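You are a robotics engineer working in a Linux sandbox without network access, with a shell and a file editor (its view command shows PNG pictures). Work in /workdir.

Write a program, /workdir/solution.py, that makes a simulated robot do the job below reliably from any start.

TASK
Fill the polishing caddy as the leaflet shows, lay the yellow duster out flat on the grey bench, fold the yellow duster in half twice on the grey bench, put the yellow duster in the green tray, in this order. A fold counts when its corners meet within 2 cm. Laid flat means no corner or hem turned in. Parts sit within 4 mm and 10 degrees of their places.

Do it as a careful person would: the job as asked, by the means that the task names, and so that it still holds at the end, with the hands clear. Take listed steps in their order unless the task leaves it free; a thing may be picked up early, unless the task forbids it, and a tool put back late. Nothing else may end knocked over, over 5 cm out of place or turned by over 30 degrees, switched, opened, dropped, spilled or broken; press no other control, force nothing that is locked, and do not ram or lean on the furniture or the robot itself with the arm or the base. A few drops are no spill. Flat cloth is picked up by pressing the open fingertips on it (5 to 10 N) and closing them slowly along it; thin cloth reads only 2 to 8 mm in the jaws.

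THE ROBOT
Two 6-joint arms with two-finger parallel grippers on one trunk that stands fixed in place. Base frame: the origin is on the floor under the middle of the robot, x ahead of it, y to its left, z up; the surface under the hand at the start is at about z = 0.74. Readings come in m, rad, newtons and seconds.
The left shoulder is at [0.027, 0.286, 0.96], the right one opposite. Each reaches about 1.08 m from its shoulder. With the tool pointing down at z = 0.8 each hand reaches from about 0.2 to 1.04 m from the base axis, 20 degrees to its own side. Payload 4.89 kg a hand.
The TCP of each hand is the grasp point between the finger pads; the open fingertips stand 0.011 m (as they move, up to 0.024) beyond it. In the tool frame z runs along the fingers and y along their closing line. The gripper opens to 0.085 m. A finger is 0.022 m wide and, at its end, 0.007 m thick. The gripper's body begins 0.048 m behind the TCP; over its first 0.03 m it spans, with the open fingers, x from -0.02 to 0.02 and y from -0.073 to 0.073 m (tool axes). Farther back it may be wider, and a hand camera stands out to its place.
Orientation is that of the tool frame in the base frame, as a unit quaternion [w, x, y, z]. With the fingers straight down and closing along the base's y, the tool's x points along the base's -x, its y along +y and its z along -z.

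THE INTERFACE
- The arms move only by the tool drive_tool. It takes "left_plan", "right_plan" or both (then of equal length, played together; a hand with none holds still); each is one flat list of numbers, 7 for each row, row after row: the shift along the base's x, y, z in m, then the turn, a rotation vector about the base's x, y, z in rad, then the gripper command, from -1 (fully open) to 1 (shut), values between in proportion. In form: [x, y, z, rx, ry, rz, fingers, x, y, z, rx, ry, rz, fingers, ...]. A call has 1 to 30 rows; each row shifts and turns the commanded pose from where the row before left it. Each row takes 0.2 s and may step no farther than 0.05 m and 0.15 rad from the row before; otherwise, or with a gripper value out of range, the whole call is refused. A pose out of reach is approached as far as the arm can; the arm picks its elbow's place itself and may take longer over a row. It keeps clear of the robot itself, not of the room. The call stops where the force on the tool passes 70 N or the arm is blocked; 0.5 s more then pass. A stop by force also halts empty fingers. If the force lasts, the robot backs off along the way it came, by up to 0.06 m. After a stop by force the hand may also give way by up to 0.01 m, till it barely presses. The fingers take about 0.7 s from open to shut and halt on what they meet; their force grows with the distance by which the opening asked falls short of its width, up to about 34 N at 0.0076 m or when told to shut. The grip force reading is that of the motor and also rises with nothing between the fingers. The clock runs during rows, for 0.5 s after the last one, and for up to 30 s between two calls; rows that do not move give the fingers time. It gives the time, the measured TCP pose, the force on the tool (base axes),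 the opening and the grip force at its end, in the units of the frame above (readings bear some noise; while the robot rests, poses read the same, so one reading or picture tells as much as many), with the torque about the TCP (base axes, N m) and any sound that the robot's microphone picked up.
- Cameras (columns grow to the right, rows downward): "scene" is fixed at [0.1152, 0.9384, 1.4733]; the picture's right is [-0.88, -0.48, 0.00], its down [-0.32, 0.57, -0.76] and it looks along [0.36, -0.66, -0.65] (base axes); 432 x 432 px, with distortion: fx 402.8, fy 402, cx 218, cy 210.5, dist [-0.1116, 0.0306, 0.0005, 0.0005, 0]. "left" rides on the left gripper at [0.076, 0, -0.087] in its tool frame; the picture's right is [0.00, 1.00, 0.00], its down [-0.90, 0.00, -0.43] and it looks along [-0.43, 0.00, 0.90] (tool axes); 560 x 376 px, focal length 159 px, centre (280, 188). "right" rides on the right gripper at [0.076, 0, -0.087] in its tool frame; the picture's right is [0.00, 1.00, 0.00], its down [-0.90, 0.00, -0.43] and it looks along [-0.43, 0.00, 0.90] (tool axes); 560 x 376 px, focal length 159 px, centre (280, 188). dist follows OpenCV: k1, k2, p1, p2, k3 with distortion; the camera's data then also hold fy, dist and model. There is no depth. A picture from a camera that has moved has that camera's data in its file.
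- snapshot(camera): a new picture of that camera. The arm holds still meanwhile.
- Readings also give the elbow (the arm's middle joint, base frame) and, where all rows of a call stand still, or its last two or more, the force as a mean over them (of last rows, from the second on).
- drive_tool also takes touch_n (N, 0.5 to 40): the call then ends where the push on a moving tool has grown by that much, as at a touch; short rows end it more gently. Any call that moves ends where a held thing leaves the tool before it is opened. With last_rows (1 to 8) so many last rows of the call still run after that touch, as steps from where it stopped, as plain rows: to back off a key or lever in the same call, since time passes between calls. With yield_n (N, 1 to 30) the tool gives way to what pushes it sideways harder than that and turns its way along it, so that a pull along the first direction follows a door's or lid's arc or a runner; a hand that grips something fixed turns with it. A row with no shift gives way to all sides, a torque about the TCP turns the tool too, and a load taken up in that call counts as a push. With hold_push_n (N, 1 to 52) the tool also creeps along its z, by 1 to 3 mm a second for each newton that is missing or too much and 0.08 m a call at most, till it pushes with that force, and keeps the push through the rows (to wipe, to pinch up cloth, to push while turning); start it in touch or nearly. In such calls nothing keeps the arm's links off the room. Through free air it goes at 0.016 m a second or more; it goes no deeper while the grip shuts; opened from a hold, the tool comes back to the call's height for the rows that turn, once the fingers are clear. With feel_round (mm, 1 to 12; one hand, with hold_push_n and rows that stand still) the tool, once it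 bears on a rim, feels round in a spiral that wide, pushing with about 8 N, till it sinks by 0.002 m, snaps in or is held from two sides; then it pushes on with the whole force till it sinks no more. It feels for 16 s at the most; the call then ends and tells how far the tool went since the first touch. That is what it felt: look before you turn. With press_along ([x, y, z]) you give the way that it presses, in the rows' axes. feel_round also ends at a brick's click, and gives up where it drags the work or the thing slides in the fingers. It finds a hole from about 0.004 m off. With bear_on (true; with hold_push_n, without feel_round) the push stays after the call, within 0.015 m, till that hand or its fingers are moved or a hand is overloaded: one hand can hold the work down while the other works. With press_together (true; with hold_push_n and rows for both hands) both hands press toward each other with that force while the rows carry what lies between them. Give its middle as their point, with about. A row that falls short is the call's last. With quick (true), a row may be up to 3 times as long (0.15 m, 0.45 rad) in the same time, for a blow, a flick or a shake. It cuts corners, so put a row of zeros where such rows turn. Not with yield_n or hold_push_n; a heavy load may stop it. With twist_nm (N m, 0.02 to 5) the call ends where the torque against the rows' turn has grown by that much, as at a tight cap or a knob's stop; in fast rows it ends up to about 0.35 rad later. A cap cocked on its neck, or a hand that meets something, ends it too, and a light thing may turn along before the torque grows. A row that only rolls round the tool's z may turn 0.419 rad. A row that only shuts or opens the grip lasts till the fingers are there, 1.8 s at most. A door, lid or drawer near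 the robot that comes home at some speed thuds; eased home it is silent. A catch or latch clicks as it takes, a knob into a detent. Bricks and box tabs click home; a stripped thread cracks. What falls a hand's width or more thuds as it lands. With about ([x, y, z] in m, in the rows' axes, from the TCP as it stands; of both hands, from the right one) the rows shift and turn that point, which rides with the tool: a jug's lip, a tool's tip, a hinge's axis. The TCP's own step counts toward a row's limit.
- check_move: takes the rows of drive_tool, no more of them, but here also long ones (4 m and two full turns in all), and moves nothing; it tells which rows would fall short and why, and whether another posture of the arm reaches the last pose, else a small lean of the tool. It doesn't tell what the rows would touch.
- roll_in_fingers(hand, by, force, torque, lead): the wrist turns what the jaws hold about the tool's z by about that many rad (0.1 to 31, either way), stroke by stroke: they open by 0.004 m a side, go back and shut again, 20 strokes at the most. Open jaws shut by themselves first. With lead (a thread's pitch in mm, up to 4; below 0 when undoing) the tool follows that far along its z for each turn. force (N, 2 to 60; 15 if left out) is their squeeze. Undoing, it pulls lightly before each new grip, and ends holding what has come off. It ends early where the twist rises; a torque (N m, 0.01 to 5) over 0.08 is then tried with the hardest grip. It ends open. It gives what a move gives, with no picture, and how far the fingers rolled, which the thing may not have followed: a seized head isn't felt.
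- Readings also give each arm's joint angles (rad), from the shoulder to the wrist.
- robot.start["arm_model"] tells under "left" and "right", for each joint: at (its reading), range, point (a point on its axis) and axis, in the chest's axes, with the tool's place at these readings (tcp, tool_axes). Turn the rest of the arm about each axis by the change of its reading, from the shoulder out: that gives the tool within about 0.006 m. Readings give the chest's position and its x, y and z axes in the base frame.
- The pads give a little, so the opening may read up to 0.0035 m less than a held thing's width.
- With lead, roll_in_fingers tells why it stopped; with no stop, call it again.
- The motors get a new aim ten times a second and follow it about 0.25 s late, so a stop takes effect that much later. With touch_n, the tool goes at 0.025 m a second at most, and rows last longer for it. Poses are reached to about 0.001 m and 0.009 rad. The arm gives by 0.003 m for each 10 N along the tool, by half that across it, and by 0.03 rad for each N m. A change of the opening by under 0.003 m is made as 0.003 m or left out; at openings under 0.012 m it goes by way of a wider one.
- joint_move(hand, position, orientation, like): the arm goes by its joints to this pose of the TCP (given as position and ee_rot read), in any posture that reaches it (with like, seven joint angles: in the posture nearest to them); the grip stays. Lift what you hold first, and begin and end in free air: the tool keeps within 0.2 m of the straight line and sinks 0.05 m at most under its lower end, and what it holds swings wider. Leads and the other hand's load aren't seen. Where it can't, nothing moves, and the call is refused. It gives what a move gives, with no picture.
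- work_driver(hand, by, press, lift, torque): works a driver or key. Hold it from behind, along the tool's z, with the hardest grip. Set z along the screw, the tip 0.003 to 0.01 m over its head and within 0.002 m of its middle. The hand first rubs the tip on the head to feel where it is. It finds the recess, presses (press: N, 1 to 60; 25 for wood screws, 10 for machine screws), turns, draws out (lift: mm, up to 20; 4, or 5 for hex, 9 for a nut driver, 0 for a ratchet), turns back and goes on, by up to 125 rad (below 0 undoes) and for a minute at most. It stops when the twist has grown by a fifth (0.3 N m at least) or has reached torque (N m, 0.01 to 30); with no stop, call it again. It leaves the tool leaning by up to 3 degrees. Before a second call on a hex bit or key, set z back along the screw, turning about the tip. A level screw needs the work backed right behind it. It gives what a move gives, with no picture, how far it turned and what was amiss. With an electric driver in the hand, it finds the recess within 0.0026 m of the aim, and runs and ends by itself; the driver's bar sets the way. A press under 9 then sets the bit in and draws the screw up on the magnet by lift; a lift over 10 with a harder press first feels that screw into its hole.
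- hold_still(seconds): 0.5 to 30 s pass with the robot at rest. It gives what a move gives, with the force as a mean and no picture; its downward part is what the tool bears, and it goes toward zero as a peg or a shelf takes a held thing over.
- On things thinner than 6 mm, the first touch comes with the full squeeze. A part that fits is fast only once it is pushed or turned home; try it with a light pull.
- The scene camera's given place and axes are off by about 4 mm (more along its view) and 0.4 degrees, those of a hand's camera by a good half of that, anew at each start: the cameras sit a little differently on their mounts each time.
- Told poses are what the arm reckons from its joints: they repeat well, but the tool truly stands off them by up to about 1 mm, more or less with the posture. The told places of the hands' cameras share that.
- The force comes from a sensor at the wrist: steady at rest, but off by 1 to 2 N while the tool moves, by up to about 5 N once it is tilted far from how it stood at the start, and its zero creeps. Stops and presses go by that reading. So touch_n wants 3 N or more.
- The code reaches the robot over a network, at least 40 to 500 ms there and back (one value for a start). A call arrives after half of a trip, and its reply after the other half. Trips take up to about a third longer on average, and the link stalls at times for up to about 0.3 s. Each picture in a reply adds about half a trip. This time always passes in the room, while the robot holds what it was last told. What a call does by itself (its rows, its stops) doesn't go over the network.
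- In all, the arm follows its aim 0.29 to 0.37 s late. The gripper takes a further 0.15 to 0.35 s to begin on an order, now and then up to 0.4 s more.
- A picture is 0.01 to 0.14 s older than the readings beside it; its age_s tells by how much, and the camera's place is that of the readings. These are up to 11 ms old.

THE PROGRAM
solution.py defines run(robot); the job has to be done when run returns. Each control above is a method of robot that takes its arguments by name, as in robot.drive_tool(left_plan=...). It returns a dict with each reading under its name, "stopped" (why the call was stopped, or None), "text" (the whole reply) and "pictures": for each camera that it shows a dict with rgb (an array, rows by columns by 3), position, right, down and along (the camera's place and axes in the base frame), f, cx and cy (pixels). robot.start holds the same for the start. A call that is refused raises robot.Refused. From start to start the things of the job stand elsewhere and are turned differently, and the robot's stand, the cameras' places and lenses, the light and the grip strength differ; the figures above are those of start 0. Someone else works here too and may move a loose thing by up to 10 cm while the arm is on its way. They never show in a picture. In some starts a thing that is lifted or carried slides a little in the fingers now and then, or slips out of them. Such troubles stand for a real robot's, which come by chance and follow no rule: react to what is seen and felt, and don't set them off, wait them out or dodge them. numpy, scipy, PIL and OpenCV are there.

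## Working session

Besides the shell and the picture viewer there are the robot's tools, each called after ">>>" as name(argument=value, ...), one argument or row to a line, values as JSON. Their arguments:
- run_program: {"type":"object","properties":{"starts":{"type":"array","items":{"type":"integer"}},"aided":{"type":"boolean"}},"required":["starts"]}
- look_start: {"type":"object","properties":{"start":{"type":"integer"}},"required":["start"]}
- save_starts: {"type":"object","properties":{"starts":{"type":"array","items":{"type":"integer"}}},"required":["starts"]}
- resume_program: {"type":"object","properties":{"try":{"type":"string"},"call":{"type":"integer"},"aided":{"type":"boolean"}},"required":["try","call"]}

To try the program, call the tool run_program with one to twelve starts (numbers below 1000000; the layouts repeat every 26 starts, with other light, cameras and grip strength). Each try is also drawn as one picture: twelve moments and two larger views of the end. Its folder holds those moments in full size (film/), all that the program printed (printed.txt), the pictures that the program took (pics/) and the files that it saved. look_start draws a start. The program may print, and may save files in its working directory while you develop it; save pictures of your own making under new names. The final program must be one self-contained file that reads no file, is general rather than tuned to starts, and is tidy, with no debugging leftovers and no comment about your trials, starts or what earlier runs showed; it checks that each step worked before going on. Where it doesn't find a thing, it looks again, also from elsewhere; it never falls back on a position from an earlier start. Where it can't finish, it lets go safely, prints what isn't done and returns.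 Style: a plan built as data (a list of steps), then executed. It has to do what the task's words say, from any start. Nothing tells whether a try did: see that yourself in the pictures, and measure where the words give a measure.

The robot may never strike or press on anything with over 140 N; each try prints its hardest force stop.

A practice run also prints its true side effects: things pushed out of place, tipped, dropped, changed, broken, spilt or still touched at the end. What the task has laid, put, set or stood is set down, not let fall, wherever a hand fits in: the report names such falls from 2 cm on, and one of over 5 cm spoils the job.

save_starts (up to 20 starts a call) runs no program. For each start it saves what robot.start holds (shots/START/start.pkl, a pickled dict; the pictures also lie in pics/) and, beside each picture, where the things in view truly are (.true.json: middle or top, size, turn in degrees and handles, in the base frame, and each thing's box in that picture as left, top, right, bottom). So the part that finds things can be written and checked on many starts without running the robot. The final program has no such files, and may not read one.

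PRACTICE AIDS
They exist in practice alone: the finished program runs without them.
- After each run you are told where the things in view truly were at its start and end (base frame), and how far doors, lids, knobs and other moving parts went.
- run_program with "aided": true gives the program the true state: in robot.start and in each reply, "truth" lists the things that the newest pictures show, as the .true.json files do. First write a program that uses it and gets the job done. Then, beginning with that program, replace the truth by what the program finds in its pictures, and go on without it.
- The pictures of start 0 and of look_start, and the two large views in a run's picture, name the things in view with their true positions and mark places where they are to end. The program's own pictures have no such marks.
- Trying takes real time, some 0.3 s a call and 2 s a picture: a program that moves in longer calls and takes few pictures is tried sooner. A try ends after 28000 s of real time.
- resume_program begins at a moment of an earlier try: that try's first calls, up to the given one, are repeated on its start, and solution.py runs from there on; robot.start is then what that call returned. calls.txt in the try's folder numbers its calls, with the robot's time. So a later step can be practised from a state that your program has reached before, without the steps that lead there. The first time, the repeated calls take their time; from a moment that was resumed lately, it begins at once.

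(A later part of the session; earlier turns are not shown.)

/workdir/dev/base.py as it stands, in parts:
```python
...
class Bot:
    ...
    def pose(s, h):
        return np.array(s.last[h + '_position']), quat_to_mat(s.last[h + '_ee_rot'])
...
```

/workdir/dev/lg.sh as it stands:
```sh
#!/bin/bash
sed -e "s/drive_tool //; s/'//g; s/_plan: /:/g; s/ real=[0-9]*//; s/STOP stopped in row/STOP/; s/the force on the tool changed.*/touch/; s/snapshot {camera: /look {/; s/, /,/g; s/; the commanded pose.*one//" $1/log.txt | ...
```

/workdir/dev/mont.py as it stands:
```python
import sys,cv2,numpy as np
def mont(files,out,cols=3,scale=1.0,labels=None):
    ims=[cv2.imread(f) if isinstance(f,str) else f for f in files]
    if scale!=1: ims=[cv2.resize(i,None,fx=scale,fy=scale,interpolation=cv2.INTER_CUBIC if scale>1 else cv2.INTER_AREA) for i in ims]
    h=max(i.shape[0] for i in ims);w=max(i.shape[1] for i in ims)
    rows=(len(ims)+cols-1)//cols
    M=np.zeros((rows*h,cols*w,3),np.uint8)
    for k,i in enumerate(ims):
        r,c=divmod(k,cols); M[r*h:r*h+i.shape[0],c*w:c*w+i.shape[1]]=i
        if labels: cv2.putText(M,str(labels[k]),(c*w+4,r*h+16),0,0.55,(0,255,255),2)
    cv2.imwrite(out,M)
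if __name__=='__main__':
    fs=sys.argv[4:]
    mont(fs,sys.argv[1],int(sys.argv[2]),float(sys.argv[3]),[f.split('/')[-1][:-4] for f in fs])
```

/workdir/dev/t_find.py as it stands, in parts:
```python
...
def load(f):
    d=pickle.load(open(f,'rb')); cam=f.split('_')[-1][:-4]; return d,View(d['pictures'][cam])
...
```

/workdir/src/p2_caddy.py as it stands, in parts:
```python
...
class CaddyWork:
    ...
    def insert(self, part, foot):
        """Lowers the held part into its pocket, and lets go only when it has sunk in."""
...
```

```bash
cd /workdir; for s in 6 22 5 17; do echo == $s; grep -c feel_round runs/026_start$s/log.txt; done; grep -n -B14 -A3 'did not close' runs/026_start22/log.txt | cut -c1-220 | sed 's/ real=[0-9]*//'; echo; grep -n -B14 -A3 'did not close' runs/026_start5/log.txt | cut -c1-220| sed 's/ real=[0-9]*//'
```

```text
== 6
0
== 22
0
== 5
0
== 17
0
72-#55 t= snapshot {'camera': 'right'}  snap018
73-#56 t=94.4 drive_tool {'right_plan': 6} right:p=[0.6121, -0.31, 0.9995] F=[-0.4, -0.7, 0.0] gap=0.085 gf=0.1
74-#57 t= snapshot {'camera': 'right'}  snap019
75-   > advance ('wax tin', [0.536, -0.139, 0.767], [0.01, -0.01, 1.0], 0.57)
76-   > take ('wax tin', [0.536, -0.139, 0.767], [0.01, -0.01, 1.0], 0.57)
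77-#58 t=101.8 drive_tool {'right_plan': 12} right:p=[0.5353, -0.0614, 0.8998] F=[0.2, -0.4, 0.6] gap=0.068 gf=0.1
78-#59 t= snapshot {'camera': 'right'}  snap020
79-   > confirm ('wax tin', [0.536, -0.139, 0.767], [0.01, -0.01, 1.0], 0.57)
80-   < confirm ([0.536, -0.139, 0.767], 0.7)
81-   circle [0.5352, -0.1388] 0.81 off [-0.0009, 0.0003]
82-#60 t=103.8 drive_tool {'right_plan': 4} right:p=[0.5356, -0.1395, 0.8259] F=[-0.2, -0.9, 0.1] gap=0.068 gf=0.1
83-#61 t=105.9 drive_tool {'right_plan': 1, 'touch_n': 5} right:p=[0.5354, -0.1393, 0.7904] F=[-0.1, -0.9, 0.4] gap=0.068 gf=0.0
84-#62 t=108.1 drive_tool {'right_plan': 2} right:p=[0.5353, -0.1392, 0.7905] F=[0.2, -0.8, 0.3] gap=0.0 gf=33.7
85-#63 t=110.0 drive_tool {'right_plan': 2} right:p=[0.5353, -0.1392, 0.7905] F=[0.3, -0.5, 0.2] gap=0.0684 gf=0.1
86:   !! take the fingers did not close on it
87:   !! advance the fingers did not close on it
88-   > let_go wax tin
89-#64 t=111.0 drive_tool {'left_plan': 1} left:p=[0.5003, 0.4998, 1.0497] F=[0.8, -1.0, 0.2] gap=0.0853 gf=0.2
90-#65 t=112.5 drive_tool {'right_plan': 4} right:p=[0.5353, -0.1391, 0.9506] F=[0.1, -0.1, 0.4] gap=0.0684 gf=0.0

51-#38 t= snapshot {'camera': 'right'}  snap014
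52-#39 t=64.2 drive_tool {'right_plan': 6} right:p=[0.5633, -0.2595, 1.0] F=[-0.5, -0.3, 0.2] gap=0.0851 gf=0.0
53-#40 t= snapshot {'camera': 'right'}  snap015
54-   > advance ('wax tin', [0.478, -0.033, 0.767], [-0.0, -0.05, 1.0], 0.53)
55-   > take ('wax tin', [0.478, -0.033, 0.767], [-0.0, -0.05, 1.0], 0.53)
56-#41 t=72.7 drive_tool {'right_plan': 11} right:p=[0.4877, 0.0438, 0.8999] F=[-0.5, -0.8, -0.3] gap=0.0685 gf=0.0
57-#42 t= snapshot {'camera': 'right'}  snap016
58-   > confirm ('wax tin', [0.478, -0.033, 0.767], [-0.0, -0.05, 1.0], 0.53)
59-   < confirm ([0.477, -0.033, 0.767], 0.7)
60-   circle [0.4768, -0.0348] 0.6 off [-0.0006, -0.0013]
61-#43 t=75.1 drive_tool {'right_plan': 4} right:p=[0.4764, -0.0352, 0.8264] F=[-0.5, -0.3, 0.4] gap=0.0685 gf=0.0
62-#44 t=77.3 drive_tool {'right_plan': 1, 'touch_n': 5} right:p=[0.477, -0.0349, 0.7905] F=[-0.3, -0.4, 0.4] gap=0.0685 gf=0.1
63-#45 t=79.6 drive_tool {'right_plan': 2} right:p=[0.477, -0.0349, 0.7906] F=[-0.4, -0.4, 0.5] gap=0.0 gf=16.8
64-#46 t=81.6 drive_tool {'right_plan': 2} right:p=[0.477, -0.0349, 0.7906] F=[-0.2, -0.6, 0.5] gap=0.0678 gf=0.2
65:   !! take the fingers did not close on it
66:   !! advance the fingers did not close on it
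67-   > let_go wax tin
68-#47 t=82.7 drive_tool {'left_plan': 1} left:p=[0.5, 0.4998, 1.0498] F=[-0.2, -0.7, 0.0] gap=0.0851 gf=0.1
69-#48 t=84.4 drive_tool {'right_plan': 4} right:p=[0.4769, -0.0352, 0.9496] F=[-0.6, -0.4, -0.1] gap=0.0678 gf=0.0
```

```bash
cd /workdir; cat > dev/lg.sh <<'E'
#!/bin/bash
sed -e "s/drive_tool //; s/'//g; s/_plan: /:/g; s/ real=[0-9]*//; s/STOP stopped in row/STOP/; s/the force on the tool changed.*/touch/; s/snapshot {camera: /look {/; s/, /,/g; s/; the commanded pose.*one//" $1/log.txt | sed -n "${2:-1},${3:-9999}p" | cut -c1-${4:-210}
E
dev/lg.sh runs/026_start6 | grep -B14 -A22 'left the tool' | head -48; echo ======; dev/lg.sh runs/026_start5 | grep -B12 -A12 'left the tool' | head -30; tail -1 runs/026_start6/log.txt; grep -o 'real=[0-9]*' runs/026_start6/log.txt | tail -1
```

```text
#121 t=214.8 {right:4} right:p=[0.5604,0.0007,0.9996] F=[0.3,-0.6,-0.2] gap=0.0847 gf=0.1
#122 t= look {right}  snap038
#123 t=217.4 {right:6} right:p=[0.5602,-0.2601,1.0006] F=[0.0,0.0,-0.7] gap=0.0847 gf=0.1
#124 t= look {right}  snap039
   > advance (oil bottle,[0.509,-0.316,0.756],[0.01,-1.0,-0.02],0.45)
   > shift (oil bottle,[0.509,-0.316,0.756],[0.01,-1.0,-0.02],0.45)
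#126 t=224.0 {right:12} right:p=[0.5103,-0.3918,0.9297] F=[-0.3,0.5,-0.6] gap=0.0847 gf=0.1
#127 t= look {right}  snap040
   > confirm (oil bottle,[0.509,-0.316,0.756],[0.01,-1.0,-0.02],0.45)
   < confirm ([0.51,-0.316,0.756],0.54)
#128 t=227.0 {right:7} right:p=[0.5097,-0.3331,0.9598] F=[-2.9,-1.9,-2.5] gap=0.0541 gf=0.1
#129 t=229.0 {right:5} right:p=[0.5093,-0.333,0.8011] F=[-2.7,-1.6,-2.3] gap=0.0541 gf=0.1
#130 t=231.3 {right:1,touch_n: 5} right:p=[0.5091,-0.3327,0.7661] F=[-2.7,-1.0,-2.2] gap=0.0541 gf=0.2
#131 t=233.4 {right:2} right:p=[0.5091,-0.3328,0.7662] F=[-3.0,-1.4,-2.1] gap=0.0279 gf=33.6
#132 t=238.8 {right:30} right:p=[0.5277,-0.2688,0.96] F=[-0.5,-0.6,0.3] gap=0.0 gf=27.7 STOP 23 (right hand): the held thing left the tool TEXT heard: thud
   !! shift stopped in row 23 (right hand): the held thing left the tool
   !! advance stopped in row 23 (right hand): the held thing left the tool
   > let_go oil bottle
#133 t=239.9 {left:1} left:p=[0.5001,0.4997,1.0503] F=[0.5,0.4,-0.4] gap=0.0853 gf=0.0
#134 t=242.1 {right:6} right:p=[0.5278,-0.269,0.9602] F=[-0.1,0.4,-0.1] gap=0.0853 gf=0.1
#135 t=244.0 {right:5} right:p=[0.64,-0.1292,1.0695] F=[-0.3,-1.4,0.7] gap=0.0853 gf=0.0
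#136 t= look {right}  snap041
#137 t=246.2 {right:4} right:p=[0.5604,-0.0001,1.0] F=[-0.2,0.2,-1.3] gap=0.0853 gf=0.2
#138 t= look {right}  snap042
#139 t=249.0 {right:6} right:p=[0.56,-0.2603,0.9999] F=[-0.2,-0.1,-0.7] gap=0.0853 gf=0.1
#140 t= look {right}  snap043
   > advance (oil bottle,[0.498,-0.339,0.754],[0.32,-0.95,-0.02],0.44)
   > shift (oil bottle,[0.498,-0.339,0.754],[0.32,-0.95,-0.02],0.44)
#142 t=255.4 {right:9} right:p=[0.5225,-0.4108,0.9305] F=[0.0,-0.4,-0.1] gap=0.0853 gf=0.0
#143 t= look {right}  snap044
   > confirm (oil bottle,[0.498,-0.339,0.754],[0.32,-0.95,-0.02],0.44)
   < confirm ([0.499,-0.338,0.755],0.53)
#144 t=258.4 {right:7} right:p=[0.504,-0.3553,0.9597] F=[-2.2,-1.1,-2.9] gap=0.0541 gf=0.0
#145 t=260.3 {right:5} right:p=[0.5032,-0.3538,0.8012] F=[-1.0,-1.2,-2.1] gap=0.0541 gf=0.0
#146 t=262.7 {right:1,touch_n: 5} right:p=[0.5036,-0.3547,0.7658] F=[-2.1,-1.3,-2.3] gap=0.0541 gf=0.1
#147 t=264.6 {right:2} right:p=[0.5036,-0.3548,0.7659] F=[-2.1,-1.1,-2.1] gap=0.0286 gf=33.9
#148 t=271.3 {right:29} right:p=[0.4922,-0.2513,0.8364] F=[-0.7,-0.8,0.6] gap=0.0286 gf=34.2
#149 t=273.6 {right:1,touch_n: 3} right:p=[0.4927,-0.2514,0.8122] F=[-1.6,-0.2,1.0] gap=0.0279 gf=33.6 STOP 1 (right hand): touch
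#150 t=275.5 {right:2} right:p=[0.4927,-0.2513,0.8122] F=[-1.6,-0.2,1.4] gap=0.0544 gf=0.1
======
#75 t=129.6 {right:6} right:p=[0.5616,-0.2612,0.9999] F=[-0.6,0.2,0.4] gap=0.0851 gf=0.1
#76 t= look {right}  snap025
   > advance (cream pot,[0.407,-0.253,0.759],[-1.0,-0.04,-0.04],0.57)
   > shift (cream pot,[0.407,-0.253,0.759],[-1.0,-0.04,-0.04],0.57)
#122 t=146.1 {right:3} right:p=[0.4828,-0.25,0.9307] F=[-0.6,-0.4,0.0] gap=0.0851 gf=0.1
#123 t= look {right}  snap026
   > confirm (cream pot,[0.407,-0.253,0.759],[-1.0,-0.04,-0.04],0.57)
   < confirm ([0.407,-0.253,0.759],0.6)
#124 t=147.9 {right:2} right:p=[0.4055,-0.2534,0.9593] F=[-0.3,-0.3,0.6] gap=0.0582 gf=0.1
#125 t=149.7 {right:5} right:p=[0.4043,-0.2534,0.81] F=[-0.4,-0.3,0.2] gap=0.0582 gf=0.1
#126 t=152.0 {right:1,touch_n: 5} right:p=[0.4043,-0.2532,0.774] F=[-0.7,-0.4,0.3] gap=0.0582 gf=0.1
#127 t=154.5 {right:2} right:p=[0.4042,-0.2532,0.7739] F=[-0.7,-0.4,0.3] gap=0.0317 gf=20.9
#128 t=156.1 {right:20} right:p=[0.405,-0.2536,0.9568] F=[-0.2,0.2,-0.2] gap=0.0 gf=14.9 STOP 5 (right hand): the held thing left the tool
   !! shift stopped in row 5 (right hand): the held thing left the tool
   !! advance stopped in row 5 (right hand): the held thing left the tool
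   > let_go cream pot
#129 t=157.1 {left:1} left:p=[0.4998,0.5,1.0499] F=[-0.4,-0.2,0.0] gap=0.0851 gf=0.0
#130 t=158.7 {right:1} right:p=[0.405,-0.2535,0.9568] F=[-0.6,-0.2,-0.1] gap=0.0851 gf=0.1
#131 t=161.0 {right:7} right:p=[0.6396,-0.1295,1.0705] F=[-0.4,-0.6,-0.6] gap=0.0851 gf=0.1
#132 t= look {right}  snap027
#133 t=163.0 {right:4} right:p=[0.5604,0.0006,0.9992] F=[-0.3,0.0,-0.1] gap=0.0851 gf=0.0
#134 t= look {right}  snap028
#135 t=165.5 {right:6} right:p=[0.5605,-0.2608,1.0008] F=[-0.7,-0.2,0.3] gap=0.0851 gf=0.2
#136 t= look {right}  snap029
   > advance (cream pot,[0.407,-0.244,0.759],[-1.0,0.01,-0.05],0.57)
   > shift (cream pot,[0.407,-0.244,0.759],[-1.0,0.01,-0.05],0.57)
#187 t=182.7 {right:3} right:p=[0.4826,-0.2433,0.93] F=[-0.6,-0.6,-0.3] gap=0.0851 gf=0.0
   < advance True
real=539
```

```bash
cd /workdir; dev/lg.sh runs/026_start5 | awk '/snap029/{f=1} f' | head -36 | cut -c1-170; grep -h circle runs/026_start{6,22,17}/log.txt | awk '{printf "%s ", $4}'; python - <<'E'
import sys; sys.path.insert(0,'dev')
from t_find import *
mont([load(f'runs/026_start5/snap{k:03d}_right.pkl')[1].rgb[:220,100:460,::-1] for k in (31,32,33,34)],'view/a.png',2,2)
E
```

```text
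#136 t= look {right}  snap029
   > advance (cream pot,[0.407,-0.244,0.759],[-1.0,0.01,-0.05],0.57)
   > shift (cream pot,[0.407,-0.244,0.759],[-1.0,0.01,-0.05],0.57)
#187 t=182.7 {right:3} right:p=[0.4826,-0.2433,0.93] F=[-0.6,-0.6,-0.3] gap=0.0851 gf=0.0
#188 t= look {right}  snap030
   > confirm (cream pot,[0.407,-0.244,0.759],[-1.0,0.01,-0.05],0.57)
   < confirm ([0.407,-0.244,0.759],0.6)
#189 t=185.3 {right:2} right:p=[0.4053,-0.2437,0.9597] F=[0.2,-0.3,0.0] gap=0.0579 gf=0.1
#190 t=187.1 {right:5} right:p=[0.404,-0.2442,0.8097] F=[-0.3,0.1,0.0] gap=0.0579 gf=0.0
#191 t=189.4 {right:1,touch_n: 5} right:p=[0.4056,-0.244,0.7743] F=[-0.2,-0.4,0.0] gap=0.0579 gf=0.0
#192 t=191.3 {right:2} right:p=[0.4056,-0.244,0.7744] F=[-0.2,-0.6,0.2] gap=0.0317 gf=20.7
#193 t=196.1 {right:20} right:p=[0.4656,-0.2503,0.8071] F=[-0.5,-0.7,-0.3] gap=0.0317 gf=21.1
#194 t=198.2 {right:1,touch_n: 3} right:p=[0.4665,-0.2505,0.7832] F=[0.3,-0.2,0.7] gap=0.0317 gf=21.2 STOP 1 (right hand): touch
#195 t=199.8 {right:2} right:p=[0.4664,-0.2505,0.7832] F=[-0.3,-0.4,0.1] gap=0.0576 gf=0.1
#196 t=203.9 {right:16} right:p=[0.4656,-0.2507,0.9599] F=[-0.7,-0.3,-0.1] gap=0.0576 gf=0.0
   < advance False
#197 t=205.9 {right:6} right:p=[0.643,-0.1285,1.0705] F=[-0.1,-0.7,0.6] gap=0.0851 gf=0.0
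#198 t= look {right}  snap031
#199 t=208.4 {right:6} right:p=[0.5625,0.0911,1.0] F=[-0.7,-0.6,0.5] gap=0.0851 gf=0.2
#200 t= look {right}  snap032
#201 t=211.6 {right:10} right:p=[0.5622,-0.3492,0.9996] F=[-0.3,-0.1,0.2] gap=0.0851 gf=0.1
#202 t= look {right}  snap033
   > advance (cream pot,[0.468,-0.248,0.77],[-0.04,0.08,1.0],0.53)
   > take (cream pot,[0.468,-0.248,0.77],[-0.04,0.08,1.0],0.53)
#203 t=218.9 {right:12} right:p=[0.4677,-0.1712,0.8997] F=[-0.5,-0.6,0.5] gap=0.0483 gf=0.1
#204 t= look {right}  snap034
   > confirm (cream pot,[0.468,-0.248,0.77],[-0.04,0.08,1.0],0.53)
   < confirm ([0.464,-0.244,0.77],0.44)
   circle [0.4667,-0.2461] 0.31 off [0.0023,-0.0018]
   !! take its outline is not clear
   !! advance its outline is not clear
   > let_go cream pot
#205 t=220.6 {left:1} left:p=[0.4997,0.5001,1.0498] F=[0.2,0.3,0.0] gap=0.0851 gf=0.1
#206 t=221.8 {right:2} right:p=[0.4683,-0.1715,0.9507] F=[-0.5,-0.5,0.2] gap=0.0483 gf=0.0
#207 t=225.0 {right:12} right:p=[0.4682,-0.1715,0.9503] F=[-0.4,-0.2,0.1] gap=0.0851 gf=0.1
#208 t=226.9 {right:5} right:p=[0.6416,-0.1291,1.07] F=[-0.3,-0.4,0.2] gap=0.0851 gf=0.0
0.62 1.0 0.83 0.77 1.0 0.73 0.94 1.0 0.98 0.83 1.0 0.71 0.92 1.0 1.0 0.92 1.0 0.97 1.0 1.0 1.0 0.62 1.0 0.96 0.81 0.75 1.0 0.71 0.98 1.0 0.98 0.75 1.0 0.67 0.94 1.0 1.0 1.0 1.0 1.0 1.0 1.0 1.0 0.77 1.0 0.96 0.92 1.0 0.94 1.0 1.0 1.0 0.77 1.0 0.81 0.85 1.0 1.0 1.0 1.0 1.0 1.0 1.0 1.0 
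```

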